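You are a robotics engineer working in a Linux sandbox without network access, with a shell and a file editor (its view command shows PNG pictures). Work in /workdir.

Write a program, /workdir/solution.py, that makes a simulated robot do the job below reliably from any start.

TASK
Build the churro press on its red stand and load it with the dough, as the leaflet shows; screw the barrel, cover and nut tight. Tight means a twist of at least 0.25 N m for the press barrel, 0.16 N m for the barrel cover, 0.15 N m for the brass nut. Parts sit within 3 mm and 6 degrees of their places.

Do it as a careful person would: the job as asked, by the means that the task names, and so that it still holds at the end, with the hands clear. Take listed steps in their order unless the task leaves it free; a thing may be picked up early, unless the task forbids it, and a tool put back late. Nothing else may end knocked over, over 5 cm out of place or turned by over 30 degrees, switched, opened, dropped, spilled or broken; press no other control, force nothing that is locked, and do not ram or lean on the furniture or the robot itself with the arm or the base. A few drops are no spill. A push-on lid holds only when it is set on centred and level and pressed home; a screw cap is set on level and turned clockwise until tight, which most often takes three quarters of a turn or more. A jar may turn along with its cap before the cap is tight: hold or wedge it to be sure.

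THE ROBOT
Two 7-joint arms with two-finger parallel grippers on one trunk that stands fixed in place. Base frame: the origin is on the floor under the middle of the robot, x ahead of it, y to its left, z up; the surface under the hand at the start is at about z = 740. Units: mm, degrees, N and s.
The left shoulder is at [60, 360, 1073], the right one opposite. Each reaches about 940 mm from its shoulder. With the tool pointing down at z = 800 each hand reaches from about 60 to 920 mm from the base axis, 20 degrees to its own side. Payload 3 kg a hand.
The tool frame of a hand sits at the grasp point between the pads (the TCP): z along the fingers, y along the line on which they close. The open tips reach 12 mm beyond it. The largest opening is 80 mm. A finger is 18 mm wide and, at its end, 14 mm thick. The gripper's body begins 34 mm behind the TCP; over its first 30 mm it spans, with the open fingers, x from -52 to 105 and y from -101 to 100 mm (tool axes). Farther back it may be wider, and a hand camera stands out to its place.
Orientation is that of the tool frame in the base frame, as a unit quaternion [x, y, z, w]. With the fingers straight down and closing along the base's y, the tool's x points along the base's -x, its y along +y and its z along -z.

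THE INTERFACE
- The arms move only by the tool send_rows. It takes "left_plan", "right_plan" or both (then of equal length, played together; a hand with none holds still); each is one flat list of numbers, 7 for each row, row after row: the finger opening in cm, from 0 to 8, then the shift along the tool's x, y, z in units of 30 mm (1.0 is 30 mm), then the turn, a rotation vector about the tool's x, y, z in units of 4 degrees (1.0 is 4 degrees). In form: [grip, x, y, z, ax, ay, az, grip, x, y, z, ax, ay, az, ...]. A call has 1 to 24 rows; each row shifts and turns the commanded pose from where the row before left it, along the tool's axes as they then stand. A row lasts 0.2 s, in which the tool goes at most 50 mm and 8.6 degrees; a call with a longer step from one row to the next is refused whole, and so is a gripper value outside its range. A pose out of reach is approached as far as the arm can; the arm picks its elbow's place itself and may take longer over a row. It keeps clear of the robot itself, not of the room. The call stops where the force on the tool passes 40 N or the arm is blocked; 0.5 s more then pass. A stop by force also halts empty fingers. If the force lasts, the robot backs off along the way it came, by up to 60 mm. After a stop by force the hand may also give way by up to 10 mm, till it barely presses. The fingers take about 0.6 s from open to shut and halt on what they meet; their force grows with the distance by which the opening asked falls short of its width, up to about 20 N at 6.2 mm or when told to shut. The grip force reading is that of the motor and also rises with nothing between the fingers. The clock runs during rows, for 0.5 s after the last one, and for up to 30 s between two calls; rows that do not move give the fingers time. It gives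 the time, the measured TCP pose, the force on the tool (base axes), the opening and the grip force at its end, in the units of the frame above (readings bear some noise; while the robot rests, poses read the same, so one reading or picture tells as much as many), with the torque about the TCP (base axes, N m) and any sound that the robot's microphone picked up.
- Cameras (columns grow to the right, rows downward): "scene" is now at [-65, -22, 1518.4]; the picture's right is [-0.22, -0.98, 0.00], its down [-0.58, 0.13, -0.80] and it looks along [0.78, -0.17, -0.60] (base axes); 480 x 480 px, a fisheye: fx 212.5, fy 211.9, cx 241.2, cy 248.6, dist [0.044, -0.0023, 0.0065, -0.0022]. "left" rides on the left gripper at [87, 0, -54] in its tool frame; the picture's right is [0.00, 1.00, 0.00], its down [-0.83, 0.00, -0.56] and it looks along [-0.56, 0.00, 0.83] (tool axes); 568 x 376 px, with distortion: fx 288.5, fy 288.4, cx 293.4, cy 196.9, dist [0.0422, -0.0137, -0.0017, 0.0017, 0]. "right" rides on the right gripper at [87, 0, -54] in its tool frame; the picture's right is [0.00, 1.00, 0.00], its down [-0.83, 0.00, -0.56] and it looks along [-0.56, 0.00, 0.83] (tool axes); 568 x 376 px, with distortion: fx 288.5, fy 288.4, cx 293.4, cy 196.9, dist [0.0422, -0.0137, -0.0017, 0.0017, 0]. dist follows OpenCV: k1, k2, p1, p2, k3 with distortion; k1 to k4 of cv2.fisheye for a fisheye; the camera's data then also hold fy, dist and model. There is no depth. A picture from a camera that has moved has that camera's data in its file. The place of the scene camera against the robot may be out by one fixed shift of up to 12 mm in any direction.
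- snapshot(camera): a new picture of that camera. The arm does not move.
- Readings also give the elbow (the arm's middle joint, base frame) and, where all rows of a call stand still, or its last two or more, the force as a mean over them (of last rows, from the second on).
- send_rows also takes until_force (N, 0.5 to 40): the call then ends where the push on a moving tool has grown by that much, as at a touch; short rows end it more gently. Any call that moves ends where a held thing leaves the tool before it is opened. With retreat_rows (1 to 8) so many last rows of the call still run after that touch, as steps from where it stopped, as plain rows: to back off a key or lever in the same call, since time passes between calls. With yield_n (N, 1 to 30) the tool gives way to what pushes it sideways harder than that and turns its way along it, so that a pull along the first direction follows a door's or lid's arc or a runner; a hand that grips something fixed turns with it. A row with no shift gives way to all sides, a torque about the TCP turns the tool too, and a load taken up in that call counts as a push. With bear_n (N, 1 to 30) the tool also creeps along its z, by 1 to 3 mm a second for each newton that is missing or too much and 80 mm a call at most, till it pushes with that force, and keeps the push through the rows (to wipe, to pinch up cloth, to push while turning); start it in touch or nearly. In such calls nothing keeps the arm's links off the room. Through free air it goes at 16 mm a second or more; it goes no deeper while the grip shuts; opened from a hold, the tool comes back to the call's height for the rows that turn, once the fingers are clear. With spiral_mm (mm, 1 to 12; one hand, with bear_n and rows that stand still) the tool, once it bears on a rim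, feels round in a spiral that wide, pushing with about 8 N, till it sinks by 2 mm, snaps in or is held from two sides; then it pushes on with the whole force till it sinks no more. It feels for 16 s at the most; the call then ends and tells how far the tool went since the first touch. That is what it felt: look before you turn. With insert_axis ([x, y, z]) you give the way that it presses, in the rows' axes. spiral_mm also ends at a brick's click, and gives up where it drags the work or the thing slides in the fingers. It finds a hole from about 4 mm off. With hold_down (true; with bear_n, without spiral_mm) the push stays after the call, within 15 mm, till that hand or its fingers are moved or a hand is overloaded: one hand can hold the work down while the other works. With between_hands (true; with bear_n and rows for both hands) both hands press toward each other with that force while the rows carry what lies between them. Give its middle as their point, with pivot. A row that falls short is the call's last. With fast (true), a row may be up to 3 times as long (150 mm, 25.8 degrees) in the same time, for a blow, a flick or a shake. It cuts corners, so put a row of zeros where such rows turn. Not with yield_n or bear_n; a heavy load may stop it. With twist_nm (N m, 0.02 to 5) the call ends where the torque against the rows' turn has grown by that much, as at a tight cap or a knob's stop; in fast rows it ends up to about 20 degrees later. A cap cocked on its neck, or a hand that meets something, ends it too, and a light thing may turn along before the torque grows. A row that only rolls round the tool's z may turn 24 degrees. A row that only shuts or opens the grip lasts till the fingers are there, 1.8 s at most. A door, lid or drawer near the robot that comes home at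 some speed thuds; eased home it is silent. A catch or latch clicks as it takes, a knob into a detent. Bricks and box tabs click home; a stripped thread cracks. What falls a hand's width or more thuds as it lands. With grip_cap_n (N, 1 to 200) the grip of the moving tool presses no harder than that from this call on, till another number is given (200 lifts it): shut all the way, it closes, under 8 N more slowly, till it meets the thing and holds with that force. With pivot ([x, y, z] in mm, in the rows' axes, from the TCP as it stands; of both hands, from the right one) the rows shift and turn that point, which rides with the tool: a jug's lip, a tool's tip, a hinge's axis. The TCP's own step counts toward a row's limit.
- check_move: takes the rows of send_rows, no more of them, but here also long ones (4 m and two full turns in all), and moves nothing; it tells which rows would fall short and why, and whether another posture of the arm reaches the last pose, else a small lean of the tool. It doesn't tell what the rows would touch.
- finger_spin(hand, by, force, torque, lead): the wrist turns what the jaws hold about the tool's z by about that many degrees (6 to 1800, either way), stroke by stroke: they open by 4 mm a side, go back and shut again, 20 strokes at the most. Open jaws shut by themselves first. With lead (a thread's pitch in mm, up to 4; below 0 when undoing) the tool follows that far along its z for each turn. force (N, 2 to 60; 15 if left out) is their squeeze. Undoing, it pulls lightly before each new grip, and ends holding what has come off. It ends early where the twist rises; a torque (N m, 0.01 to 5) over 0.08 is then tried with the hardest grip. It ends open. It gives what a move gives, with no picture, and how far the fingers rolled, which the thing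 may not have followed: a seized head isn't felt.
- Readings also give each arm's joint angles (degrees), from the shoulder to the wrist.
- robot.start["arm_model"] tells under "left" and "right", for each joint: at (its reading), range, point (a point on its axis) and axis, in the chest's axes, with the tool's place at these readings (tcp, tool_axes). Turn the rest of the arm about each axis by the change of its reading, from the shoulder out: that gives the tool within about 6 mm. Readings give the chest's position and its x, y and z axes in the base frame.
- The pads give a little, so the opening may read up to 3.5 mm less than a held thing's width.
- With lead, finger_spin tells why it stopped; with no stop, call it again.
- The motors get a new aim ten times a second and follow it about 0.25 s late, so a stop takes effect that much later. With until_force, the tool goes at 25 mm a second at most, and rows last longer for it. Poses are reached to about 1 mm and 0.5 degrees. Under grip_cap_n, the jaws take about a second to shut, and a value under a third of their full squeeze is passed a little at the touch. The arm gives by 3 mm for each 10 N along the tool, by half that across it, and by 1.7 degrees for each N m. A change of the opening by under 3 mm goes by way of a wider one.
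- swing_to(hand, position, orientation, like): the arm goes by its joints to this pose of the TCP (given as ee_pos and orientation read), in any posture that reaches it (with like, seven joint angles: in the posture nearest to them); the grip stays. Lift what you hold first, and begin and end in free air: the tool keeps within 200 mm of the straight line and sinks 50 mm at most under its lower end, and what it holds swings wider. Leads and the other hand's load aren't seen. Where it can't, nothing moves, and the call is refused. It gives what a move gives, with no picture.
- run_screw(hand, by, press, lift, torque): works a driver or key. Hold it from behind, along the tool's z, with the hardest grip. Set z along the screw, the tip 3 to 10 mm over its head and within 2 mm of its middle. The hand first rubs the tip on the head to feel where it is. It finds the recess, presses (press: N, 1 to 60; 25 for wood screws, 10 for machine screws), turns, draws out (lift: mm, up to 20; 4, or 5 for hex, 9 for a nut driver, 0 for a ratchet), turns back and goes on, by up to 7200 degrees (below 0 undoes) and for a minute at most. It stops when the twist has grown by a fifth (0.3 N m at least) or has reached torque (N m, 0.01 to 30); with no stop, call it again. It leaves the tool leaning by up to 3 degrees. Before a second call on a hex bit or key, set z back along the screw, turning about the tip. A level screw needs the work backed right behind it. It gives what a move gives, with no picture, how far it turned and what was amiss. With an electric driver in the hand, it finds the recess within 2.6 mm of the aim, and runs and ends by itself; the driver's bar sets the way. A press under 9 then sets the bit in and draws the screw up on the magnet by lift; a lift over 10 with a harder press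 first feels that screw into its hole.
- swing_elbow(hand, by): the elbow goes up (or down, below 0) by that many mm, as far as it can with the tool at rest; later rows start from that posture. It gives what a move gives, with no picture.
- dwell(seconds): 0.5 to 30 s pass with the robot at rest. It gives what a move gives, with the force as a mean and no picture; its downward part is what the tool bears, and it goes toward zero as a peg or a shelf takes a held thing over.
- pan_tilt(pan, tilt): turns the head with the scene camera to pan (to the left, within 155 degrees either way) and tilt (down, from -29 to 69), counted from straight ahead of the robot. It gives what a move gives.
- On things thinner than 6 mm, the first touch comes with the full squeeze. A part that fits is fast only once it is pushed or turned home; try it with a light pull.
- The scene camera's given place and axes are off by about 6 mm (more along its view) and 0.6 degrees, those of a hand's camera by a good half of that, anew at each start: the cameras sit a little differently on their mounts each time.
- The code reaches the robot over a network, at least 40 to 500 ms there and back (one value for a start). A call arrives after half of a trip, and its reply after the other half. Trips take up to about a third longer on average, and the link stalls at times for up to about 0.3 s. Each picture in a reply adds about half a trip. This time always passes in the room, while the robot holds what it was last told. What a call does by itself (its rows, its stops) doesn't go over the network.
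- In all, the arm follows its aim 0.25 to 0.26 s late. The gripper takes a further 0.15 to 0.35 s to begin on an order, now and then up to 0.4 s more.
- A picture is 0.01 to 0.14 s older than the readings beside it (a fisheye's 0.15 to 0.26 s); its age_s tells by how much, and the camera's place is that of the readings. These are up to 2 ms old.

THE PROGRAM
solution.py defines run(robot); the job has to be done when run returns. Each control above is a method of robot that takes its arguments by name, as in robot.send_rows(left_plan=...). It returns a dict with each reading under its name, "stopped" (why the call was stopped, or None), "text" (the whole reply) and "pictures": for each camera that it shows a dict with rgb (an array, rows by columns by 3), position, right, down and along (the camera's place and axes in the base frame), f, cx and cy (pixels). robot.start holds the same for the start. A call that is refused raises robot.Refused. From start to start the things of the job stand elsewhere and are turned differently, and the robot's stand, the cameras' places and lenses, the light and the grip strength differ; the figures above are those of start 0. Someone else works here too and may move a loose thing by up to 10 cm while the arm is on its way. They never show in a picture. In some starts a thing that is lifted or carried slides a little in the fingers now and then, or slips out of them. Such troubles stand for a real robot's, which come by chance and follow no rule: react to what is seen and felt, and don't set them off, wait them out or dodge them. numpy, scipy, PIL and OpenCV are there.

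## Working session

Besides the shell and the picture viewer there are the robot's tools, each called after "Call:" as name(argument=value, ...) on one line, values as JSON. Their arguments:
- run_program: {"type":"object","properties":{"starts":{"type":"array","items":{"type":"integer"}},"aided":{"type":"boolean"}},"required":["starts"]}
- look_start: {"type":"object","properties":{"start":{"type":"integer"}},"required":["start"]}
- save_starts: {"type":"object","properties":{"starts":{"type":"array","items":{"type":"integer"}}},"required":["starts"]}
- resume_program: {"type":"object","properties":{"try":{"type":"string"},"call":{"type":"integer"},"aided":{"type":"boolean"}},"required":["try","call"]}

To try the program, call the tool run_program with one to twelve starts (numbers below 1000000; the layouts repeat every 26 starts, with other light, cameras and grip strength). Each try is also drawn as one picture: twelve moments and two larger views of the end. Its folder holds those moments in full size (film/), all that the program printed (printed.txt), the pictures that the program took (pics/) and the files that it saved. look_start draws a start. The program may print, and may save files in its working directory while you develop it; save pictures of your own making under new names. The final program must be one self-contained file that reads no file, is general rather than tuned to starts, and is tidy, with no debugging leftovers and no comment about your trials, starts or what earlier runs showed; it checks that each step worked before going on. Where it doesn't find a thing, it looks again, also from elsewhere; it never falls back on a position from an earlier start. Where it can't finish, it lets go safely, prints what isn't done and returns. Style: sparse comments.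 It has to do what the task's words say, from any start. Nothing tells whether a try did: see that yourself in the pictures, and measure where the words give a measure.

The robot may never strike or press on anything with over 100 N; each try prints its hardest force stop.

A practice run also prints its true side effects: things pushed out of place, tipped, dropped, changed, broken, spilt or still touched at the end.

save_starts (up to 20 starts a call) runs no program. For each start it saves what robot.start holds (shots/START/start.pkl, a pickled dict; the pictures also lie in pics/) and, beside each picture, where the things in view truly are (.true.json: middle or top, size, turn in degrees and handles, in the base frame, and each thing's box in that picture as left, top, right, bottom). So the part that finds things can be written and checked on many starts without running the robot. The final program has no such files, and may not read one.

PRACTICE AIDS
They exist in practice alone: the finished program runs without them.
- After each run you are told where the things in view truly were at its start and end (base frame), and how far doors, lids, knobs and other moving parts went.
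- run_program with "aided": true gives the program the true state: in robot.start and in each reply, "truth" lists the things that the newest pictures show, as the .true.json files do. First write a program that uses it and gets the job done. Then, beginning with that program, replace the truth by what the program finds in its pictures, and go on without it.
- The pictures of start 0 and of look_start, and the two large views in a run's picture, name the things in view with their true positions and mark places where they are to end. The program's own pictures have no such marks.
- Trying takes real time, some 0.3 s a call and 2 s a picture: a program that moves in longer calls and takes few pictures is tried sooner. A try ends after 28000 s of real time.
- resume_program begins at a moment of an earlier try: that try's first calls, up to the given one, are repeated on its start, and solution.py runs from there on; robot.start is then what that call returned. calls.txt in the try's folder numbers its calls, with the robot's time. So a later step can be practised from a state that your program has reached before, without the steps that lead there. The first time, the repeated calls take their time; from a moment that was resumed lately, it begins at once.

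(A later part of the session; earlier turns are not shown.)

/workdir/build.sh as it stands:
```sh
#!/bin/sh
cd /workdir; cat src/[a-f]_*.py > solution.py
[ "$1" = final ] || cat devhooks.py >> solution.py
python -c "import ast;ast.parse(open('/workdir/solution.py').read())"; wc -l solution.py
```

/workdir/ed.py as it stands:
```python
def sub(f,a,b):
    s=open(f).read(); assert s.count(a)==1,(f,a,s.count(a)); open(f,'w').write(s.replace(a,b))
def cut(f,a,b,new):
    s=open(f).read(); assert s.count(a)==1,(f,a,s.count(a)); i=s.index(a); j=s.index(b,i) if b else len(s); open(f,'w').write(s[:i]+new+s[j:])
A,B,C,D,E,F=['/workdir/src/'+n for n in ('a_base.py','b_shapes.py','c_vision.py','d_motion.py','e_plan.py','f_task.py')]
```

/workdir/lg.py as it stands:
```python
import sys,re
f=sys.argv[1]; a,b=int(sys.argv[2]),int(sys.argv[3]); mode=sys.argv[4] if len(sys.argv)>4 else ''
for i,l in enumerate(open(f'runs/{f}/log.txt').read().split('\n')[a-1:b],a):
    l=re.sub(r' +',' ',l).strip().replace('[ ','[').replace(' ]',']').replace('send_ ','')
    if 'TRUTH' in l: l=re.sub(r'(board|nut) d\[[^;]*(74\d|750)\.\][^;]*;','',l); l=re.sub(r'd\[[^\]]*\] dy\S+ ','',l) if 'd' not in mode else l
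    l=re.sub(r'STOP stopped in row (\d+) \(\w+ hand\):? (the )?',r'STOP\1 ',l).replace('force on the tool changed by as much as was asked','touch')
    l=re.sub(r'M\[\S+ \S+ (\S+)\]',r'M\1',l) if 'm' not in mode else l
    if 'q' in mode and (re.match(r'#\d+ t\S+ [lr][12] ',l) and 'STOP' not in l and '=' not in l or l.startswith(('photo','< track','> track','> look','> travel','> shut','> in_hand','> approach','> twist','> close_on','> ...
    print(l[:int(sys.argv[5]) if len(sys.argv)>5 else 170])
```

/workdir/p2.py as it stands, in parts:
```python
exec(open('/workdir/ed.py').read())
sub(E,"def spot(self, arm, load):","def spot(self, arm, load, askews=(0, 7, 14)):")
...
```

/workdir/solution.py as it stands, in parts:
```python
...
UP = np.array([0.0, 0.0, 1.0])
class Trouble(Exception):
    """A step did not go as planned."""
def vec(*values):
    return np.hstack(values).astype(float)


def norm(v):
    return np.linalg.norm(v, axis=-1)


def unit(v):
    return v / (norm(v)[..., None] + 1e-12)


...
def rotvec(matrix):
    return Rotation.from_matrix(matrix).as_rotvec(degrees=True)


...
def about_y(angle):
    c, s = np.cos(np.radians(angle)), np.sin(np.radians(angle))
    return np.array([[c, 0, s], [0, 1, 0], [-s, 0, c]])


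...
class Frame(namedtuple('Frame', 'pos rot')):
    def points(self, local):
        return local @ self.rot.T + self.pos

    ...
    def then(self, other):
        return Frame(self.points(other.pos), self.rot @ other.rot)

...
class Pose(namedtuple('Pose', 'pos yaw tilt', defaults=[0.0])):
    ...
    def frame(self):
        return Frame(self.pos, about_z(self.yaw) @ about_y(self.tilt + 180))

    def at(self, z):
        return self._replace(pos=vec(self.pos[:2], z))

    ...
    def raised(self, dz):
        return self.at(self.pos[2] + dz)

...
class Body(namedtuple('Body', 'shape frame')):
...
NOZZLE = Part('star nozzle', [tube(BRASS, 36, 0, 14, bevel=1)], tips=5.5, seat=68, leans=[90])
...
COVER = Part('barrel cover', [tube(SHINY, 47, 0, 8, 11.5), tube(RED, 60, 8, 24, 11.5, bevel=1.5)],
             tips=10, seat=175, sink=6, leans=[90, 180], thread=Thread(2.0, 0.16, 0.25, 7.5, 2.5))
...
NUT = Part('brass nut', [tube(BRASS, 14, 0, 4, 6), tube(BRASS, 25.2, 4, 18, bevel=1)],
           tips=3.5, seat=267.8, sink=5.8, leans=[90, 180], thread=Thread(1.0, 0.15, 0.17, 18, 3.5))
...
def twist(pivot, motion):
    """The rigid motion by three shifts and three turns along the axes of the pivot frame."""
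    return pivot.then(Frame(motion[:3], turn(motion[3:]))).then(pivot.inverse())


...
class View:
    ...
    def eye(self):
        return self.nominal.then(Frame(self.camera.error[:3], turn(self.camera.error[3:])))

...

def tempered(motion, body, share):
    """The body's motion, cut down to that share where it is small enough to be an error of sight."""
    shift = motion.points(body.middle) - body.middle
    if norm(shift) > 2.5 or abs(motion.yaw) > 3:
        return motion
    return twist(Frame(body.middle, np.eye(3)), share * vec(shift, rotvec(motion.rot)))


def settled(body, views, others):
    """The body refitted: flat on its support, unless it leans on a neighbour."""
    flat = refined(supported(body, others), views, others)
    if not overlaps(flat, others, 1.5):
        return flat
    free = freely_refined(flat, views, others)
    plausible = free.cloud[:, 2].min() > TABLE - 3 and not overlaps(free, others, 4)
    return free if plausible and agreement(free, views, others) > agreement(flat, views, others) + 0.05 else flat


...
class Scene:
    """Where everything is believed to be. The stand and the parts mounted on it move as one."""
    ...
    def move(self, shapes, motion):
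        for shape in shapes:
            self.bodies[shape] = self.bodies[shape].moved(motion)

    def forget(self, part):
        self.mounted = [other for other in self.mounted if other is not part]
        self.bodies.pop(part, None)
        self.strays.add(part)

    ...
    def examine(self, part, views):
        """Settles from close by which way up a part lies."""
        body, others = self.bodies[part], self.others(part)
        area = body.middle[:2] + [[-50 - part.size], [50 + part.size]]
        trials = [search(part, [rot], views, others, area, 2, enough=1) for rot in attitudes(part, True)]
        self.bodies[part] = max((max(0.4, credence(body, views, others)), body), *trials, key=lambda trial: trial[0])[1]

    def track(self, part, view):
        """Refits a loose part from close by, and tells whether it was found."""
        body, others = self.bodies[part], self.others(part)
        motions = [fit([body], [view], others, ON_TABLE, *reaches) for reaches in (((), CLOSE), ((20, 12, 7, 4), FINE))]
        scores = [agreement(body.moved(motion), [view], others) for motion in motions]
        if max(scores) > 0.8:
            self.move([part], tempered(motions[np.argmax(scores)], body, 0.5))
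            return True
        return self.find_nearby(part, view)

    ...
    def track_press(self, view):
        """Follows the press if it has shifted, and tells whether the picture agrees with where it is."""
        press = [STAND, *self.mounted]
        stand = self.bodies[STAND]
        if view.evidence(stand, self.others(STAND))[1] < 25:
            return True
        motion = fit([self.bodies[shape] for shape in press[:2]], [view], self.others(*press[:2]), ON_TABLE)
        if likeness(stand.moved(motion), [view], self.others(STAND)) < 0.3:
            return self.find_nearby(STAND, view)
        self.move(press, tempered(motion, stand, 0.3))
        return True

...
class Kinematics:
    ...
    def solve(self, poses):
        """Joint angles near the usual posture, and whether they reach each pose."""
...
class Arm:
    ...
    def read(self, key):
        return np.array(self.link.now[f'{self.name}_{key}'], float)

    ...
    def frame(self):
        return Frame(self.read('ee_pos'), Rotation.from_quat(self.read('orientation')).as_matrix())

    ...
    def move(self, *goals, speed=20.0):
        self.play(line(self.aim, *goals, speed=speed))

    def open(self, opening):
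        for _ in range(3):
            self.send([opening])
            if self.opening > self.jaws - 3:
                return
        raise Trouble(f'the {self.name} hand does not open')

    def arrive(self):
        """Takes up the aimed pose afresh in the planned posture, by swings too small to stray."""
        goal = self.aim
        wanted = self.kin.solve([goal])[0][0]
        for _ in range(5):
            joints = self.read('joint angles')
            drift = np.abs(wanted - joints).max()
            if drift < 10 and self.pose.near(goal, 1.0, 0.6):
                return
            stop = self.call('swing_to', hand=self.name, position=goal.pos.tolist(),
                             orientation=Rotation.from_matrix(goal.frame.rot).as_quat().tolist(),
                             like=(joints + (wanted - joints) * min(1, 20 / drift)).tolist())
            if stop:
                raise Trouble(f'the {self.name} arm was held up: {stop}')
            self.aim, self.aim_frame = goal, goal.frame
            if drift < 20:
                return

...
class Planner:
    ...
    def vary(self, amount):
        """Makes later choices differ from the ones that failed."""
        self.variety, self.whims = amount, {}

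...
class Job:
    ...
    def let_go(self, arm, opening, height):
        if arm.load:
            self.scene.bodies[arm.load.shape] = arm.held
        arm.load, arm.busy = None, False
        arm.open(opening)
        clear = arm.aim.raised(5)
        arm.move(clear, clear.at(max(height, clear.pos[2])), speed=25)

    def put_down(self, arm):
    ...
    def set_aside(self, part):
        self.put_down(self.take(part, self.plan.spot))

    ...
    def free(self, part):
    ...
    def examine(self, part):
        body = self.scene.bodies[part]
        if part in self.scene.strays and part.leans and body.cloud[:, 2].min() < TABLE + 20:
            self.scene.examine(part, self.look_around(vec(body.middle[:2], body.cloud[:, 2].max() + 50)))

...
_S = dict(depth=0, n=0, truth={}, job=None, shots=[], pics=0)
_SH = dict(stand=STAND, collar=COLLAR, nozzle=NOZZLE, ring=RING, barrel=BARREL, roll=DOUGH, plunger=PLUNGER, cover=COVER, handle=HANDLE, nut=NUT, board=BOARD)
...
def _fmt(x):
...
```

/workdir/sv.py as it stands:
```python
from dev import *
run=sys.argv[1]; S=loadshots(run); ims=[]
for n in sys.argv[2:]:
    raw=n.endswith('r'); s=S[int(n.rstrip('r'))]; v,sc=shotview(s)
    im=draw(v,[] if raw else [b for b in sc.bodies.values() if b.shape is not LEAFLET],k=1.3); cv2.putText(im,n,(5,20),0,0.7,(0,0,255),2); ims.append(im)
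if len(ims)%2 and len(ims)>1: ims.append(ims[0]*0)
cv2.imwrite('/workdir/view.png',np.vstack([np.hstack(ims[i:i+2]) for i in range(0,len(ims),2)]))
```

Call:
run_program(starts=[79,97,89,100,101,102,103,104,105,106,107,108], aided=true)

```text
start 79: the program ran to its end; ended at 1222 s after 512 calls; force stops 0; side effects: none; picture: runs/048_start79/film.png
truly, at the start (base frame, mm): press stand middle [695.0, -27.0, 772.0], turned 174.0 degrees; nozzle collar middle [492.0, 180.0, 753.0], turned -107.0 degrees; star nozzle middle [552.0, 52.0, 747.0], turned -163.0 degrees; sealing ring middle [580.0, 375.0, 743.0], turned 47.0 degrees; dough roll middle [692.0, 319.0, 781.0], turned 40.0 degrees; press plunger middle [730.0, -382.0, 808.0], turned -10.0 degrees; wooden handle middle [721.0, -134.0, 747.0], turned 176.0 degrees; press barrel middle [654.0, 121.0, 797.0], turned -72.0 degrees; barrel cover middle [567.0, -224.0, 752.0], turned 127.0 degrees; dough board middle [709.0, 288.0, 746.0], turned -97.0 degrees
truly, at the end (base frame, mm): press stand middle [695.0, -27.0, 772.0], turned 174.0 degrees; nozzle collar middle [696.0, -27.0, 799.0], turned -7.0 degrees; sealing ring middle [695.0, -27.0, 801.0], turned 46.0 degrees; press plunger middle [695.0, -27.0, 948.0], turned -2.0 degrees; wooden handle middle [695.0, -28.0, 995.0], turned 174.0 degrees; press barrel middle [696.0, -27.0, 861.0], turned 133.0 degrees; barrel cover middle [696.0, -27.0, 921.0], turned -79.0 degrees; brass nut middle [695.0, -27.0, 1011.0], turned 127.0 degrees
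press barrel: the press barrel has shifted in the fingers
press barrel: tight at 0.44 N m
barrel cover: tight at 0.33 N m
barrel cover: the right arm was held up: out of reach
barrel cover: the right arm was held up: out of reach
barrel cover: the right arm was held up: out of reach
barrel cover: the right arm was held up: out of reach
barrel cover: tight at 0.70 N m
brass nut: tight at 0.19 N m
The press is built, loaded and screwed tight.
t=1222 calls=512 cpu=136

start 97: the program ran to its end; ended at 1281 s after 600 calls; force stops 0; side effects: none; picture: runs/048_start97/film.png
truly, at the start (base frame, mm): press stand middle [487.0, 126.0, 772.0], turned -166.0 degrees; nozzle collar middle [687.0, 6.0, 753.0], turned 134.0 degrees; star nozzle middle [645.0, 242.0, 747.0], turned 19.0 degrees; sealing ring middle [588.0, 322.0, 743.0], turned -73.0 degrees; dough roll middle [764.0, 261.0, 769.0], turned -40.0 degrees; press plunger middle [721.0, 142.0, 808.0], turned -158.0 degrees; wooden handle middle [741.0, -234.0, 747.0], turned -69.0 degrees; press barrel middle [803.0, 54.0, 797.0], turned -81.0 degrees; barrel cover middle [560.0, -58.0, 752.0], turned -125.0 degrees; brass nut middle [510.0, -281.0, 750.0], turned 37.0 degrees; dough board middle [710.0, 370.0, 746.0], turned -90.0 degrees
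truly, at the end (base frame, mm): press stand middle [487.0, 126.0, 772.0], turned -166.0 degrees; nozzle collar middle [487.0, 126.0, 799.0], turned -166.0 degrees; sealing ring middle [486.0, 126.0, 801.0], turned -74.0 degrees; press plunger middle [487.0, 126.0, 948.0], turned 16.0 degrees; wooden handle middle [487.0, 126.0, 995.0], turned 14.0 degrees; press barrel middle [487.0, 126.0, 861.0], turned -43.0 degrees; barrel cover middle [487.0, 126.0, 921.0], turned 101.0 degrees; brass nut middle [487.0, 126.0, 1011.0], turned 179.0 degrees
press barrel: tight at 0.45 N m
barrel cover: tight at 0.91 N m
handle: the handle slipped out of the fingers
handle: the handle slipped out of the fingers
handle: the handle slipped out of the fingers
brass nut: the brass nut slipped out of the fingers
brass nut: tight at 0.18 N m
The press is built, loaded and screwed tight.
t=1281 calls=600 cpu=112

start 89: the program ran to its end; ended at 1039 s after 523 calls; force stops 0; side effects: none; picture: runs/048_start89/film.png
truly, at the start (base frame, mm): press stand middle [764.0, -207.0, 772.0], turned 146.0 degrees; nozzle collar middle [559.0, 376.0, 753.0], turned -159.0 degrees; star nozzle middle [724.0, -5.0, 747.0], turned -120.0 degrees; sealing ring middle [393.0, 156.0, 743.0], turned 112.0 degrees; dough roll middle [819.0, 372.0, 761.0], turned 0.0 degrees; press plunger middle [609.0, -208.0, 808.0], turned -13.0 degrees; wooden handle middle [476.0, -364.0, 747.0], turned -173.0 degrees; press barrel middle [521.0, 103.0, 797.0], turned -100.0 degrees; barrel cover middle [627.0, -34.0, 752.0], turned 48.0 degrees; brass nut middle [580.0, -501.0, 750.0], turned -4.0 degrees; dough board middle [796.0, 240.0, 746.0], turned -66.0 degrees
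truly, at the end (base frame, mm): press stand middle [764.0, -207.0, 772.0], turned 146.0 degrees; nozzle collar middle [763.0, -207.0, 799.0], turned -34.0 degrees; sealing ring middle [762.0, -207.0, 801.0], turned 111.0 degrees; press plunger middle [764.0, -207.0, 948.0], turned 145.0 degrees; wooden handle middle [764.0, -207.0, 995.0], turned 146.0 degrees; press barrel middle [763.0, -207.0, 861.0], turned -28.0 degrees; barrel cover middle [763.0, -207.0, 921.0], turned 93.0 degrees
press barrel: tight at 0.54 N m
barrel cover: tight at 0.32 N m
handle: the handle is not where it was
brass nut: tight at 0.19 N m
The press is built, loaded and screwed tight.
t=1039 calls=523 cpu=101

start 100: the program ran to its end; ended at 1114 s after 532 calls; force stops 0; side effects: none; picture: runs/048_start100/film.png
truly, at the start (base frame, mm): press stand middle [485.0, -113.0, 772.0], turned -85.0 degrees; nozzle collar middle [505.0, 93.0, 753.0], turned -85.0 degrees; star nozzle middle [444.0, 295.0, 747.0], turned -38.0 degrees; sealing ring middle [633.0, 365.0, 743.0], turned 51.0 degrees; dough roll middle [756.0, 172.0, 762.0], turned -61.0 degrees; press plunger middle [706.0, -21.0, 808.0], turned -146.0 degrees; wooden handle middle [581.0, -379.0, 747.0], turned -106.0 degrees; press barrel middle [446.0, 210.0, 797.0], turned -82.0 degrees; barrel cover middle [604.0, -217.0, 752.0], turned 75.0 degrees; brass nut middle [670.0, -111.0, 750.0], turned 39.0 degrees; dough board middle [652.0, 142.0, 746.0], turned -58.0 degrees
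truly, at the end (base frame, mm): press stand middle [485.0, -113.0, 772.0], turned -85.0 degrees; nozzle collar middle [485.0, -114.0, 799.0], turned -86.0 degrees; sealing ring middle [485.0, -114.0, 801.0], turned 93.0 degrees; press plunger middle [486.0, -114.0, 948.0], turned 95.0 degrees; wooden handle middle [486.0, -115.0, 995.0], turned -87.0 degrees; press barrel middle [485.0, -114.0, 861.0], turned 123.0 degrees; barrel cover middle [485.0, -114.0, 921.0], turned -120.0 degrees; brass nut middle [486.0, -114.0, 1011.0], turned 21.0 degrees
sealing ring: the sealing ring slipped out of the fingers
press barrel: tight at 0.42 N m
barrel cover: tight at 0.82 N m
brass nut: the brass nut does not go into its place
brass nut: the brass nut slipped out of the fingers
brass nut: tight at 0.19 N m
The press is built, loaded and screwed tight.
t=1114 calls=532 cpu=129

start 101: the program ran to its end; ended at 891 s after 454 calls; force stops 0; side effects: none; picture: runs/048_start101/film.png
truly, at the start (base frame, mm): press stand middle [744.0, 149.0, 772.0], turned -5.0 degrees; nozzle collar middle [517.0, 23.0, 753.0], turned 51.0 degrees; star nozzle middle [412.0, 227.0, 747.0], turned 1.0 degrees; sealing ring middle [750.0, 444.0, 743.0], turned 120.0 degrees; dough roll middle [591.0, 419.0, 769.0], turned 179.0 degrees; press plunger middle [427.0, -124.0, 808.0], turned -174.0 degrees; wooden handle middle [767.0, -151.0, 747.0], turned -116.0 degrees; press barrel middle [510.0, 215.0, 797.0], turned -69.0 degrees; barrel cover middle [646.0, -201.0, 752.0], turned 105.0 degrees; brass nut middle [609.0, -325.0, 750.0], turned 148.0 degrees; dough board middle [660.0, 320.0, 746.0], turned -90.0 degrees
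truly, at the end (base frame, mm): press stand middle [744.0, 149.0, 772.0], turned -5.0 degrees; nozzle collar middle [744.0, 149.0, 799.0], turned -6.0 degrees; sealing ring middle [745.0, 150.0, 801.0], turned 125.0 degrees; press plunger middle [744.0, 150.0, 948.0], turned -7.0 degrees; wooden handle middle [744.0, 150.0, 995.0], turned 174.0 degrees; press barrel middle [744.0, 149.0, 861.0], turned 43.0 degrees; barrel cover middle [744.0, 149.0, 921.0], turned 176.0 degrees; brass nut middle [744.0, 150.0, 1011.0], turned 20.0 degrees
nozzle collar: the nozzle collar has shifted in the fingers
press barrel: tight at 0.49 N m
barrel cover: tight at 0.89 N m
brass nut: tight at 0.21 N m
The press is built, loaded and screwed tight.
t=890 calls=454 cpu=86

start 102: the program ran to its end; ended at 1140 s after 510 calls; force stops 0; side effects: none; picture: runs/048_start102/film.png
truly, at the start (base frame, mm): press stand middle [558.0, -16.0, 772.0], turned -86.0 degrees; nozzle collar middle [604.0, 267.0, 753.0], turned 66.0 degrees; star nozzle middle [510.0, 144.0, 747.0], turned 56.0 degrees; sealing ring middle [428.0, 322.0, 743.0], turned 64.0 degrees; dough roll middle [772.0, 268.0, 781.0], turned -139.0 degrees; press plunger middle [685.0, 41.0, 808.0], turned 148.0 degrees; wooden handle middle [671.0, -302.0, 747.0], turned 122.0 degrees; press barrel middle [695.0, 473.0, 797.0], turned -167.0 degrees; barrel cover middle [775.0, -22.0, 752.0], turned -33.0 degrees; brass nut middle [764.0, -419.0, 750.0], turned -78.0 degrees; dough board middle [765.0, 313.0, 746.0], turned -88.0 degrees
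truly, at the end (base frame, mm): press stand middle [558.0, -16.0, 772.0], turned -86.0 degrees; nozzle collar middle [558.0, -16.0, 799.0], turned -86.0 degrees; sealing ring middle [558.0, -15.0, 801.0], turned 18.0 degrees; press plunger middle [559.0, -16.0, 948.0], turned -85.0 degrees; wooden handle middle [559.0, -16.0, 995.0], turned -86.0 degrees; press barrel middle [558.0, -16.0, 861.0], turned -122.0 degrees; barrel cover middle [558.0, -16.0, 921.0], turned -45.0 degrees; brass nut middle [559.0, -16.0, 1011.0], turned -23.0 degrees
nozzle collar: the nozzle collar has shifted in the fingers
nozzle collar: the nozzle collar has shifted in the fingers
press barrel: tight at 0.49 N m
dough: the dough slipped out of the fingers
barrel cover: the barrel cover slipped out of the fingers
barrel cover: tight at 0.39 N m
brass nut: tight at 0.20 N m
The press is built, loaded and screwed tight.
t=1140 calls=510 cpu=118

start 103: the program ran to its end; ended at 1020 s after 484 calls; force stops 0; side effects: none; picture: runs/048_start103/film.png
truly, at the start (base frame, mm): press stand middle [661.0, -92.0, 772.0], turned -91.0 degrees; nozzle collar middle [452.0, 204.0, 753.0], turned -18.0 degrees; star nozzle middle [573.0, 83.0, 747.0], turned -95.0 degrees; sealing ring middle [514.0, -61.0, 743.0], turned 163.0 degrees; dough roll middle [715.0, 230.0, 769.0], turned 27.0 degrees; press plunger middle [451.0, -367.0, 808.0], turned 97.0 degrees; wooden handle middle [512.0, -152.0, 747.0], turned 23.0 degrees; press barrel middle [673.0, -241.0, 797.0], turned -139.0 degrees; barrel cover middle [558.0, -268.0, 752.0], turned 7.0 degrees; brass nut middle [596.0, -632.0, 750.0], turned 58.0 degrees; dough board middle [710.0, 120.0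, 746.0], turned -90.0 degrees
truly, at the end (base frame, mm): press stand middle [661.0, -92.0, 772.0], turned -91.0 degrees; nozzle collar middle [661.0, -93.0, 799.0], turned 89.0 degrees; sealing ring middle [661.0, -93.0, 801.0], turned 125.0 degrees; press plunger middle [660.0, -93.0, 948.0], turned 2.0 degrees; wooden handle middle [660.0, -93.0, 995.0], turned -92.0 degrees; press barrel middle [661.0, -93.0, 861.0], turned 58.0 degrees; barrel cover middle [661.0, -93.0, 921.0], turned 179.0 degrees; brass nut middle [660.0, -93.0, 1011.0], turned 12.0 degrees
nozzle collar: the nozzle collar has shifted in the fingers
nozzle collar: the nozzle collar has shifted in the fingers
press barrel: the press barrel has shifted in the fingers
press barrel: tight at 0.43 N m
barrel cover: tight at 0.35 N m
handle: the handle slipped out of the fingers
brass nut: tight at 0.20 N m
The press is built, loaded and screwed tight.
t=1020 calls=484 cpu=106

start 104: the program ran to its end; ended at 953 s after 477 calls; force stops 0; side effects: none; picture: runs/048_start104/film.png
truly, at the start (base frame, mm): press stand middle [740.0, -176.0, 772.0], turned 143.0 degrees; nozzle collar middle [586.0, -191.0, 753.0], turned 84.0 degrees; star nozzle middle [666.0, -11.0, 747.0], turned -59.0 degrees; sealing ring middle [334.0, 160.0, 743.0], turned 57.0 degrees; dough roll middle [477.0, 207.0, 769.0], turned 79.0 degrees; press plunger middle [780.0, -17.0, 808.0], turned 139.0 degrees; wooden handle middle [665.0, -430.0, 747.0], turned -21.0 degrees; press barrel middle [581.0, 455.0, 797.0], turned -177.0 degrees; barrel cover middle [542.0, 74.0, 752.0], turned -20.0 degrees; brass nut middle [498.0, -150.0, 750.0], turned -156.0 degrees; dough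 board middle [660.0, 220.0, 746.0], turned -90.0 degrees
truly, at the end (base frame, mm): press stand middle [740.0, -176.0, 772.0], turned 143.0 degrees; nozzle collar middle [740.0, -176.0, 799.0], turned 142.0 degrees; sealing ring middle [741.0, -176.0, 801.0], turned 97.0 degrees; press plunger middle [741.0, -177.0, 948.0], turned 146.0 degrees; wooden handle middle [741.0, -177.0, 995.0], turned -37.0 degrees; press barrel middle [740.0, -176.0, 861.0], turned -19.0 degrees; barrel cover middle [740.0, -176.0, 921.0], turned 158.0 degrees; brass nut middle [741.0, -177.0, 1011.0], turned -75.0 degrees
press barrel: tight at 0.71 N m
barrel cover: tight at 0.49 N m
brass nut: the brass nut slipped out of the fingers
brass nut: tight at 0.19 N m
The press is built, loaded and screwed tight.
t=952 calls=477 cpu=88

start 105: the program ran to its end; ended at 1114 s after 537 calls; force stops 0; side effects: none; picture: runs/048_start105/film.png
truly, at the start (base frame, mm): press stand middle [695.0, -27.0, 772.0], turned 174.0 degrees; nozzle collar middle [492.0, 180.0, 753.0], turned -107.0 degrees; star nozzle middle [552.0, 52.0, 747.0], turned -163.0 degrees; sealing ring middle [580.0, 375.0, 743.0], turned 47.0 degrees; dough roll middle [692.0, 319.0, 781.0], turned 40.0 degrees; press plunger middle [730.0, -382.0, 808.0], turned -10.0 degrees; wooden handle middle [721.0, -134.0, 747.0], turned 176.0 degrees; press barrel middle [654.0, 121.0, 797.0], turned -72.0 degrees; barrel cover middle [567.0, -224.0, 752.0], turned 127.0 degrees; dough board middle [709.0, 288.0, 746.0], turned -97.0 degrees
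truly, at the end (base frame, mm): press stand middle [695.0, -27.0, 772.0], turned 174.0 degrees; nozzle collar middle [696.0, -27.0, 799.0], turned 173.0 degrees; sealing ring middle [696.0, -27.0, 801.0], turned 46.0 degrees; press plunger middle [696.0, -28.0, 948.0], turned -4.0 degrees; wooden handle middle [696.0, -28.0, 995.0], turned 174.0 degrees; press barrel middle [696.0, -27.0, 861.0], turned 134.0 degrees; barrel cover middle [696.0, -27.0, 921.0], turned -77.0 degrees; brass nut middle [696.0, -28.0, 1011.0], turned 125.0 degrees
nozzle collar: the nozzle collar slipped out of the fingers
press barrel: tight at 0.77 N m
barrel cover: tight at 0.35 N m
barrel cover: the right arm was held up: out of reach
barrel cover: the right arm was held up: out of reach
barrel cover: the right arm was held up: out of reach
barrel cover: the right arm was held up: out of reach
barrel cover: tight at 0.62 N m
brass nut: tight at 0.18 N m
The press is built, loaded and screwed tight.
t=1114 calls=537 cpu=144

start 106: the program ran to its end; ended at 840 s after 375 calls; force stops 0; side effects: none; picture: runs/048_start106/film.png
truly, at the start (base frame, mm): press stand middle [487.0, -185.0, 772.0], turned 78.0 degrees; nozzle collar middle [664.0, 4.0, 753.0], turned 7.0 degrees; star nozzle middle [547.0, 36.0, 747.0], turned 123.0 degrees; sealing ring middle [568.0, 174.0, 743.0], turned 164.0 degrees; dough roll middle [540.0, -44.0, 769.0], turned 31.0 degrees; press plunger middle [800.0, 9.0, 808.0], turned 107.0 degrees; wooden handle middle [632.0, -288.0, 747.0], turned 141.0 degrees; press barrel middle [748.0, -189.0, 797.0], turned 154.0 degrees; barrel cover middle [688.0, -511.0, 752.0], turned -67.0 degrees; brass nut middle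 [511.0, -312.0, 750.0], turned 46.0 degrees; dough board middle [710.0, 170.0, 746.0], turned -90.0 degrees; churro press leaflet middle [960.0, -67.0, 873.0], turned -87.0 degrees
truly, at the end (base frame, mm): press stand middle [487.0, -185.0, 772.0], turned 78.0 degrees; nozzle collar middle [487.0, -185.0, 799.0], turned 77.0 degrees; sealing ring middle [487.0, -185.0, 801.0], turned 159.0 degrees; press plunger middle [488.0, -186.0, 948.0], turned -12.0 degrees; wooden handle middle [487.0, -185.0, 995.0], turned 78.0 degrees; press barrel middle [487.0, -185.0, 861.0], turned -56.0 degrees; barrel cover middle [487.0, -185.0, 921.0], turned 18.0 degrees; brass nut middle [488.0, -186.0, 1011.0], turned -120.0 degrees
press barrel: tight at 0.51 N m
barrel cover: tight at 0.55 N m
brass nut: tight at 0.18 N m
The press is built, loaded and screwed tight.
t=840 calls=375 cpu=86

start 107: the program ran to its end; ended at 925 s after 353 calls; force stops 0; side effects: none; picture: runs/048_start107/film.png
truly, at the start (base frame, mm): press stand middle [532.0, -123.0, 772.0], turned -94.0 degrees; nozzle collar middle [562.0, 78.0, 753.0], turned 177.0 degrees; star nozzle middle [619.0, 313.0, 747.0], turned -3.0 degrees; sealing ring middle [428.0, 65.0, 743.0], turned -172.0 degrees; dough roll middle [611.0, 384.0, 769.0], turned 29.0 degrees; press plunger middle [734.0, -74.0, 808.0], turned -135.0 degrees; wooden handle middle [449.0, -364.0, 747.0], turned 31.0 degrees; press barrel middle [767.0, 50.0, 797.0], turned -8.0 degrees; barrel cover middle [733.0, -385.0, 752.0], turned 155.0 degrees; brass nut middle [657.0, -284.0, 750.0], turned -7.0 degrees; dough board middle [710.0, 220.0, 746.0], turned -90.0 degrees
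truly, at the end (base frame, mm): press stand middle [532.0, -123.0, 772.0], turned -94.0 degrees; nozzle collar middle [532.0, -123.0, 799.0], turned -95.0 degrees; sealing ring middle [532.0, -122.0, 801.0], turned 172.0 degrees; press plunger middle [532.0, -123.0, 948.0], turned -4.0 degrees; wooden handle middle [532.0, -123.0, 995.0], turned -95.0 degrees; press barrel middle [532.0, -123.0, 861.0], turned 90.0 degrees; barrel cover middle [532.0, -123.0, 921.0], turned 50.0 degrees; brass nut middle [532.0, -123.0, 1011.0], turned 84.0 degrees
press barrel: tight at 0.57 N m
barrel cover: tight at 0.51 N m
brass nut: tight at 0.18 N m
The press is built, loaded and screwed tight.
t=925 calls=353 cpu=91

start 108: the program ran to its end; ended at 871 s after 400 calls; force stops 0; side effects: none; picture: runs/048_start108/film.png
truly, at the start (base frame, mm): press stand middle [676.0, -67.0, 772.0], turned -91.0 degrees; nozzle collar middle [796.0, 100.0, 753.0], turned 17.0 degrees; star nozzle middle [784.0, -39.0, 747.0], turned -64.0 degrees; sealing ring middle [602.0, 199.0, 743.0], turned -19.0 degrees; dough roll middle [626.0, 244.0, 769.0], turned -46.0 degrees; press plunger middle [540.0, -139.0, 808.0], turned 124.0 degrees; wooden handle middle [756.0, -248.0, 747.0], turned -113.0 degrees; press barrel middle [533.0, -45.0, 797.0], turned 138.0 degrees; barrel cover middle [543.0, 63.0, 752.0], turned 157.0 degrees; brass nut middle [490.0, -338.0, 750.0], turned -48.0 degrees; dough board middle [710.0, 220.0, 746.0], turned -90.0 degrees
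truly, at the end (base frame, mm): press stand middle [676.0, -67.0, 772.0], turned -91.0 degrees; nozzle collar middle [676.0, -68.0, 799.0], turned -92.0 degrees; sealing ring middle [676.0, -68.0, 801.0], turned -94.0 degrees; dough roll middle [676.0, -69.0, 851.0], turned -51.0 degrees; wooden handle middle [675.0, -67.0, 995.0], turned -92.0 degrees; press barrel middle [676.0, -68.0, 861.0], turned -161.0 degrees; barrel cover middle [676.0, -68.0, 921.0], turned -153.0 degrees
press barrel: tight at 0.45 N m
barrel cover: tight at 0.72 N m
brass nut: tight at 0.19 N m
The press is built, loaded and screwed tight.
t=870 calls=400 cpu=103
```

```bash
cd /workdir; n=$(grep -n "out of reach" runs/048_start105/log.txt | head -1 | cut -d: -f1); python lg.py 048_start105 $((n-22)) $((n+45)) q 230
```

```text
> stroke right barrel cover 100
#307 t641.1 r11 ([695.9 -26. 935.7] y100.3 t50.0) F[-2. -0.9 0.9] M0.03 w59.5 twist_nm=0.25
< stroke False
> regrip Move(3.3 right ([696. -27. 934.] y160.0 t50.0) o73 100) barrel cover
#308 t644.6 r12 ([696.1 -27.4 936.2] y160.2 t50.1) F[-0.4 0.3 -0.7] M0.01 w73.1
> stroke right barrel cover 100
#310 t649.4 r11 ([696.2 -26.6 936.] y100.5 t50.0) F[0. 0.1 0.2] M0.02 w58.6 twist_nm=0.25 STOP11 torque grew by the amount asked; the commanded pose is now the measured on
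> wind_up right barrel cover 100
< wind_up True
< stroke True
< screw [right True]
> clear_press
> let_go right 71.6 1.06e+03
#316 t656.8 r8 ([695.3 -27.6 978.] y93.3 t49.8) F[-0.5 -0.6 -0.1] M-0.03 w71.5 right hand out of reach, approached as far as the arm can: row 4 (row 4: the arm is stretched; short by 23.0 mm and 0.0 degrees)
! let_go the right arm was held up: out of reach
! clear_press the right arm was held up: out of reach
! tighten the right arm was held up: out of reach
! step the right arm was held up: out of reach
> recover barrel cover 1
> free_hands
> let_go right 84.5 1.06e+03
#318 t659.5 r6 ([693.1 -28.8 999.1] y93.3 t49.9) F[-0.1 -0.1 -0.1] M-0.02 w79.6 right hand out of reach, approached as far as the arm can: row 3 (row 3: the arm is stretched; short by 21.0 mm and 0.0 degrees)
! let_go the right arm was held up: out of reach
! free_hands the right arm was held up: out of reach
! recover the right arm was held up: out of reach
> recover barrel cover 2
> free_hands
> let_go right 92.6 1.06e+03
#320 t661.6 r6 ([690.8 -31.2 1021.5] y93.4 t49.6) F[-1.1 -0.6 -0.2] M0.01 w79.6 right hand out of reach, approached as far as the arm can: row 3 (row 3: the arm is stretched; short by 9.0 mm and 0.0 degrees)
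! let_go the right arm was held up: out of reach
! free_hands the right arm was held up: out of reach
! recover the right arm was held up: out of reach
> recover barrel cover 3
> free_hands
> let_go right 92.6 1.06e+03
#322 t663.6 r5 ([689.4 -32.1 1035.5] y93.5 t49.7) F[-0.2 -0.6 0.2] M-0.02 w79.6 right hand out of reach, approached as far as the arm can: row 3 (row 3: the arm is stretched; short by 16.0 mm and 0.0 degrees)
! let_go the right arm was held up: out of reach
! free_hands the right arm was held up: out of reach
! recover the right arm was held up: out of reach
> recover barrel cover 4
> free_hands
> let_go right 92.6 1.06e+03
> scan [[430 440 1120 0 15] [430 130 1120 0 15] [660 90 1080 25 0] [680 470 1080 -35 0]] []
> photographs left [([430. 440. 1120.] y0.0 t15.0) ([430. 130. 1120.] y0.0 t15.0) ([660. 90. 1080.] y25.0 t0.0) ([680. 470. 1080.] y-35.0 t0.0)]
#325 t670.3 r17 ([447.4 -516.8 1099.8] y-0.1 t-0.1) F[-0.2 0.5 -0.2] M0.03 w79.6
#326 t671.7 swing r ([450.1 -520. 1099.8] y-0.1 t0.1) F[-1.2 0.3 -0.5] M-0.03 w79.6 j [5. -26. -25. 138. -12. 66. -12.]
#327 t673.1 swing r ([450.3 -520.2 1100.2] y-0.1 t0.1) F[0.4 -0.4 -0.2] M0.02 w79.6 j [-14. -23. -7. 138. -3. 65. -19.]
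#328 t674.5 l4 ([430.4 440.5 1119.9] y-0.1 t14.9) F[0. 0.1 -0.1] M-0.01 w80.0
#330 t677.2 l9 ([428.9 130.8 1121.2] y-0.1 t14.9) F[-0.1 0.5 1.] M0.02 w80.0
#331 t678.7 swing l ([430.5 130. 1120.2] y0.0 t14.9) F[-0.7 0.3 0.5] M0.00 w80.0 j [20. -13. 8. 124. 9. 83. 25.]
```

```bash
cd /workdir && n=$(grep -n "! insert the brass nut does not" runs/048_start100/log.txt | head -1 | cut -d: -f1); python lg.py 048_start100 $((n-62)) $((n+3)) d 330 | sed 's/TRUTH.*\(handle d\)/TRUTH \1/' | grep -v "^photo\|track\|^> look\|^> travel"
```

```text
> handle_on_press []
< handle_on_press <handle [485.9 -112.6 995.] y30 l0.0>
< confirm True
TRUTH handle d[-0.1 0.4 0.] dy-0 T[485. -114. 995.] y30 t0;
> step brass nut
> mount brass nut
> examine brass nut
> take brass nut
> approach brass nut
#314 t680.5 r18 ([670.2 -109. 793.9] y150.3 t-24.3) F[0.4 -0.1 0.7] M-0.03 w48.7
#315 t681.4 swing r ([670.6 -111. 792.8] y149.9 t-23.8) F[0.9 0.4 0.4] M-0.01 w48.7 j [10. 50. 11. 84. 10. 63. -138.]
TRUTH handle d[-0.1 0.4 0.] dy-0 T[485. -114. 995.] y30 t0; 
< approach Move(2.0 right ([666.6 -108.2 758.3] y150.0 t-24.0) o49 None)
> close_on Move(2.0 right ([666.6 -108.2 758.3] y150.0 t-24.0) o49 None) <brass nut [666.6 -108.2 749.] y-1 l0.0>
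#317 t682.6 r1 ([666.8 -108.4 794.] y149.8 t-23.8) F[-0.2 -0.4 -0.1] M-0.01 w48.7
#318 t684.8 r8 ([666.5 -108.3 758.3] y149.9 t-23.8) F[0.7 0.5 0.3] M-0.03 w48.7 until_force=7
> shut right <brass nut [666.6 -108.2 749.] y-1 l0.0>
#319 t685.9 r1 ([666.4 -108.3 758.] y149.8 t-23.8) F[-0.4 -0.3 -0.2] M-0.01 w24.2
#320 t687.5 r5 ([666.6 -108.3 793.1] y149.9 t-23.8) F[0.1 -0.9 -1.2] M-0.02 w24.1
< take right
> insert right
> approach stand
#321 t692.5 r21 ([484.9 -113.7 1053.3] y219.8 t-23.6) F[0. 1.2 -0.9] M0.00 w24.1
#322 t693.6 swing r ([485. -113.9 1053.1] y219.6 t-23.5) F[-0.5 0.1 -0.7] M0.01 w24.1 j [17. 6. 15. 112. -4. 86. -186.]
TRUTH handle d[-0.1 0.4 0.] dy-0 T[485. -114. 995.] y30 t0; nut d[-2.9 -2.8 -0.9] dy0 T[488. -111. 1045.] y109 t0;
< approach Move(0.3 right ([484.8 -113.7 1025.8] y220.0 t-23.8) o38 -40)
> lower Move(0.3 right ([484.8 -113.7 1025.8] y220.0 t-23.8) o38 -40)
#324 t694.6 r1 ([484.3 -114.1 1042.8] y220.2 t-23.7) F[0.3 0. -0.2] M0.03 w24.1
#325 t696.4 r14 ([484.7 -114. 1033.5] y220.2 t-23.7) F[-0.6 0.6 0.4] M0.01 w24.1 until_force=4 STOP6 touch; the commanded pose now l
#326 t697.5 r10 ([484.8 -113.9 1033.5] y220.2 t-23.7) F[0.7 0.6 0.2] M0.01 w24.1 until_force=4 STOP3 touch; the commanded pose now l
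#328 t714.7 r4 ([483.5 -113.9 1033.1] y221.1 t-23.6) F[0.5 -0.1 5.2] M0.00 w24.1 bear_n=6 spiral_mm=3.5 the right tool went since the first touch: [-1.7, -0.3, -0.1]
< lower False
#329 t716.0 r4 ([482.3 -114.5 1052.1] y220.1 t-23.7) F[0.6 0.2 -0.9] M0.00 w24.1
> approach stand
#330 t717.0 r1 ([483.9 -114.8 1051.8] y219.1 t-23.8) F[0.7 0.2 -1.2] M0.02 w24.1
#331 t718.0 swing r ([484.3 -114. 1054.] y219.9 t-23.9) F[-0.2 -0.5 -0.3] M0.03 w24.1 j [16. 6. 16. 111. -5. 87. -186.]
TRUTH handle d[-0.1 0.4 0.] dy-1 T[485. -114. 995.] y31 t0; nut d[-3.6 -2.9 -0.] dy0 T[488. -111. 1045.] y109 t1;
< approach Move(0.3 right ([484.8 -113.7 1025.8] y220.0 t-23.8) o38 -40)
> lower Move(0.3 right ([484.8 -113.7 1025.8] y220.0 t-23.8) o38 -40)
#333 t719.0 r1 ([484.7 -114.1 1043.7] y219.9 t-23.9) F[0.3 0.5 -1.] M-0.01 w24.1
#334 t720.9 r14 ([484.8 -114.2 1033.4] y219.9 t-23.9) F[-1.3 0.3 0.2] M-0.01 w24.1 until_force=4 STOP7 touch; the commanded pose now l
#335 t722.0 r10 ([484.9 -114. 1033.4] y219.9 t-23.9) F[-0.1 -0.4 -0.1] M0.03 w24.1 until_force=4 STOP3 touch; the commanded pose now l
#337 t739.2 r4 ([484.9 -114.7 1033.4] y219.3 t-23.7) F[0.1 0.6 5.6] M0.00 w24.1 bear_n=6 spiral_mm=3.5 the right tool went since the first touch: [-0.3, -1.2, -0.1]
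< lower False
#338 t740.5 r4 ([484.7 -115.6 1051.] y219.7 t-23.7) F[0.2 -0.2 -1.8] M-0.01 w24.1
! insert the brass nut does not go into its place
! mount the brass nut does not go into its place
! step the brass nut does not go into its place
> recover brass nut 1
```

View /workdir/runs/048_start108/film.png

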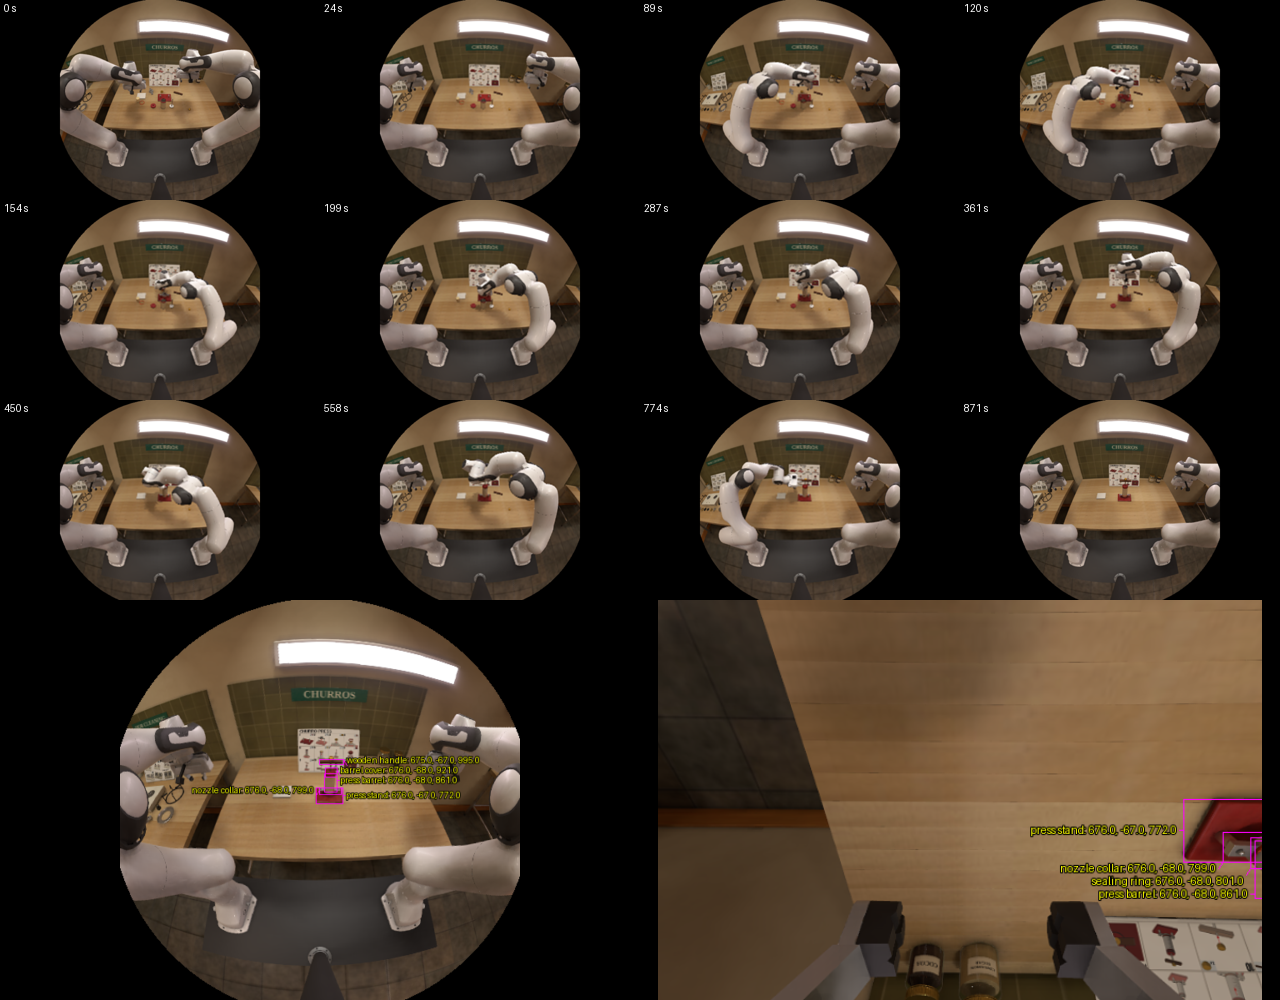

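```bash
cd /workdir && export OMP_NUM_THREADS=1 OPENBLAS_NUM_THREADS=1 && grep -n -A6 "photo #316" runs/048_start100/log.txt | sed 's/  */ /g' | cut -c1-200; python sv.py 048_start100 316 316r
```

```text
766: photo #316 right j [ 10. 50. 11. 84. 10. 63. -138.]
767- > track brass nut 
768- < track True
769- TRUTH roll d[-2.1 -0.6 -0. ] dy0 T[ 487. -113. 851.] y-134 t180; handle d[-0.1 0.4 0. ] dy-0 T[ 485. -114. 995.] y30 t0; nut d[-3.4 2.8 -1. ] dy0 T[ 670. -111. 750.] y39 t0;
770- < approach Move(2.0 right ([ 666.6 -108.2 758.3] y150.0 t-24.0) o49 None)
771- > close_on Move(2.0 right ([ 666.6 -108.2 758.3] y150.0 t-24.0) o49 None) <brass nut [ 666.6 -108.2 749. ] y-1 l0.0>
772- #317 t682.6 send_ r1 ([ 666.8 -108.4 794. ] y149.8 t-23.8) F[-0.2 -0.4 -0.1] M[-0.02 0.01 -0.01] w48.7 
```

View /workdir/view.png

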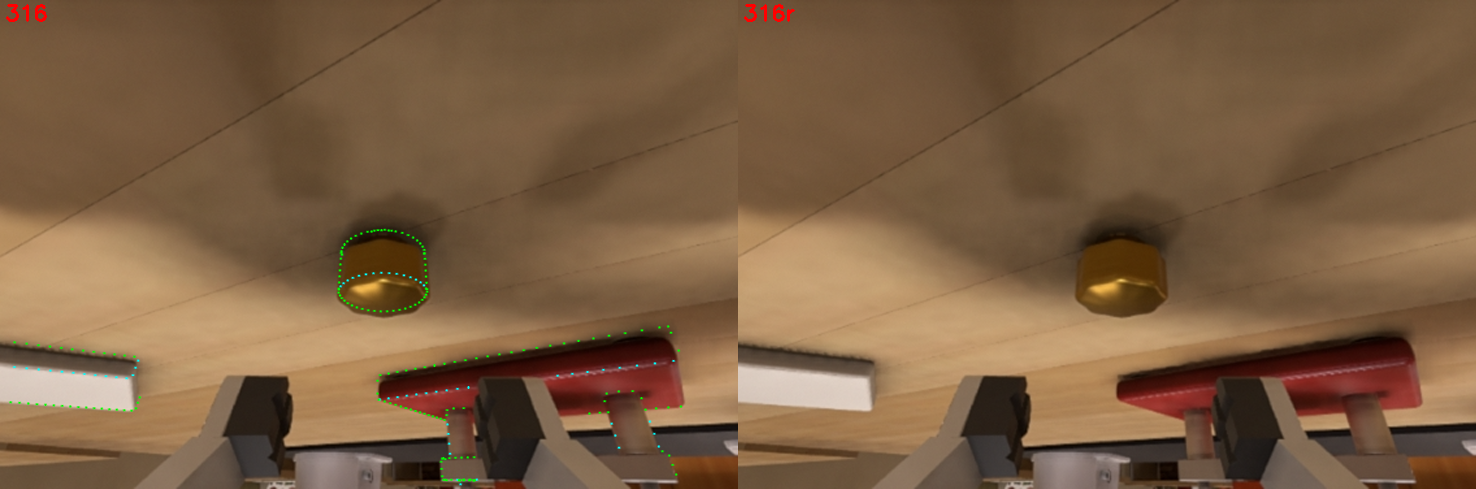

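```bash
cd /workdir && cat > p3.py <<'E'
exec(open('/workdir/ed.py').read())
cut(C,'def tempered(','def settled','''def tempered(motion, body, view, share):
    """The body's motion, cut down to that share where it may be an error of sight. Flat views err more."""
    shift = motion.points(body.middle) - body.middle
    steep = min(1, 2 * unit(view.eye.pos - body.middle)[2] ** 2)
    if steep * norm(shift) > 2.5 or abs(motion.yaw) > 3:
        return motion
    return twist(Frame(body.middle, np.eye(3)), steep * share * vec(shift, rotvec(motion.rot)))


''')
sub(C,"tempered(motions[np.argmax(scores)], body, 0.5)","tempered(motions[np.argmax(scores)], body, view, 0.5)")
sub(C,"tempered(motion, stand, 0.3)","tempered(motion, stand, view, 0.3)")
sub(F,'''        clear = arm.aim.raised(5)
        arm.move(clear, clear.at(max(height, clear.pos[2])), speed=25)
''','''        arm.rise(height)
''')
sub(D,'''    def arrive(self):''','''    def rise(self, height):
        """Goes straight up, after a small turn if the arm cannot get there otherwise."""
        clear = self.aim.raised(5)
        tops = [clear.at(max(height, clear.pos[2]))._replace(yaw=clear.yaw + turned) for turned in (0, 8, -8, 16, -16)]
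        top = tops[np.argmax(self.kin.solve(tops)[1])]
        self.move(top.at(clear.pos[2]), top, speed=25)

    def arrive(self):''')
E
python p3.py && cat > exp_sab.py <<'E'


_mount = Job.mount
_done = set()


def _sab_mount(self, part):
    scene = self.scene
    if part in (NOZZLE, COVER, NUT) and part not in _done:
        _done.add(part)
        passes = 1 if part is NOZZLE else 1 + int(self.link.now['time'] * 10) % 2
        scene.strays.add(part)
        self.plan.vary(0.5)
        for k in range(4):
            self.examine(part)
            b = scene.bodies[part]
            if b.frame.lean > 90 * passes - 45:
                break
            scene.bodies[part] = Body(part, b.frame.then(Frame(UP * part.height, about_y(180))))
            real, realw = Scene.track, Job.watch_load
            Scene.track, Job.watch_load = (lambda *a: True), (lambda *a: None)
            try:
                self.free(part)
                self.set_aside(part)
            finally:
                Scene.track, Job.watch_load = real, realw
            self.plan.vary(0.5)
        print('SABOTAGE', _fmt(scene.bodies[part]), [(x['centre'], x['tilt']) for x in _S['seen'] if _SH.get(x['name'].split()[-1]) is part])
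        scene.forget(part)
        raise Trouble('sabotage')
    return _mount(self, part)


Job.mount = _sab_mount
E
./build.sh; cat exp_sab.py >> solution.py
```

```text
2147 solution.py
```

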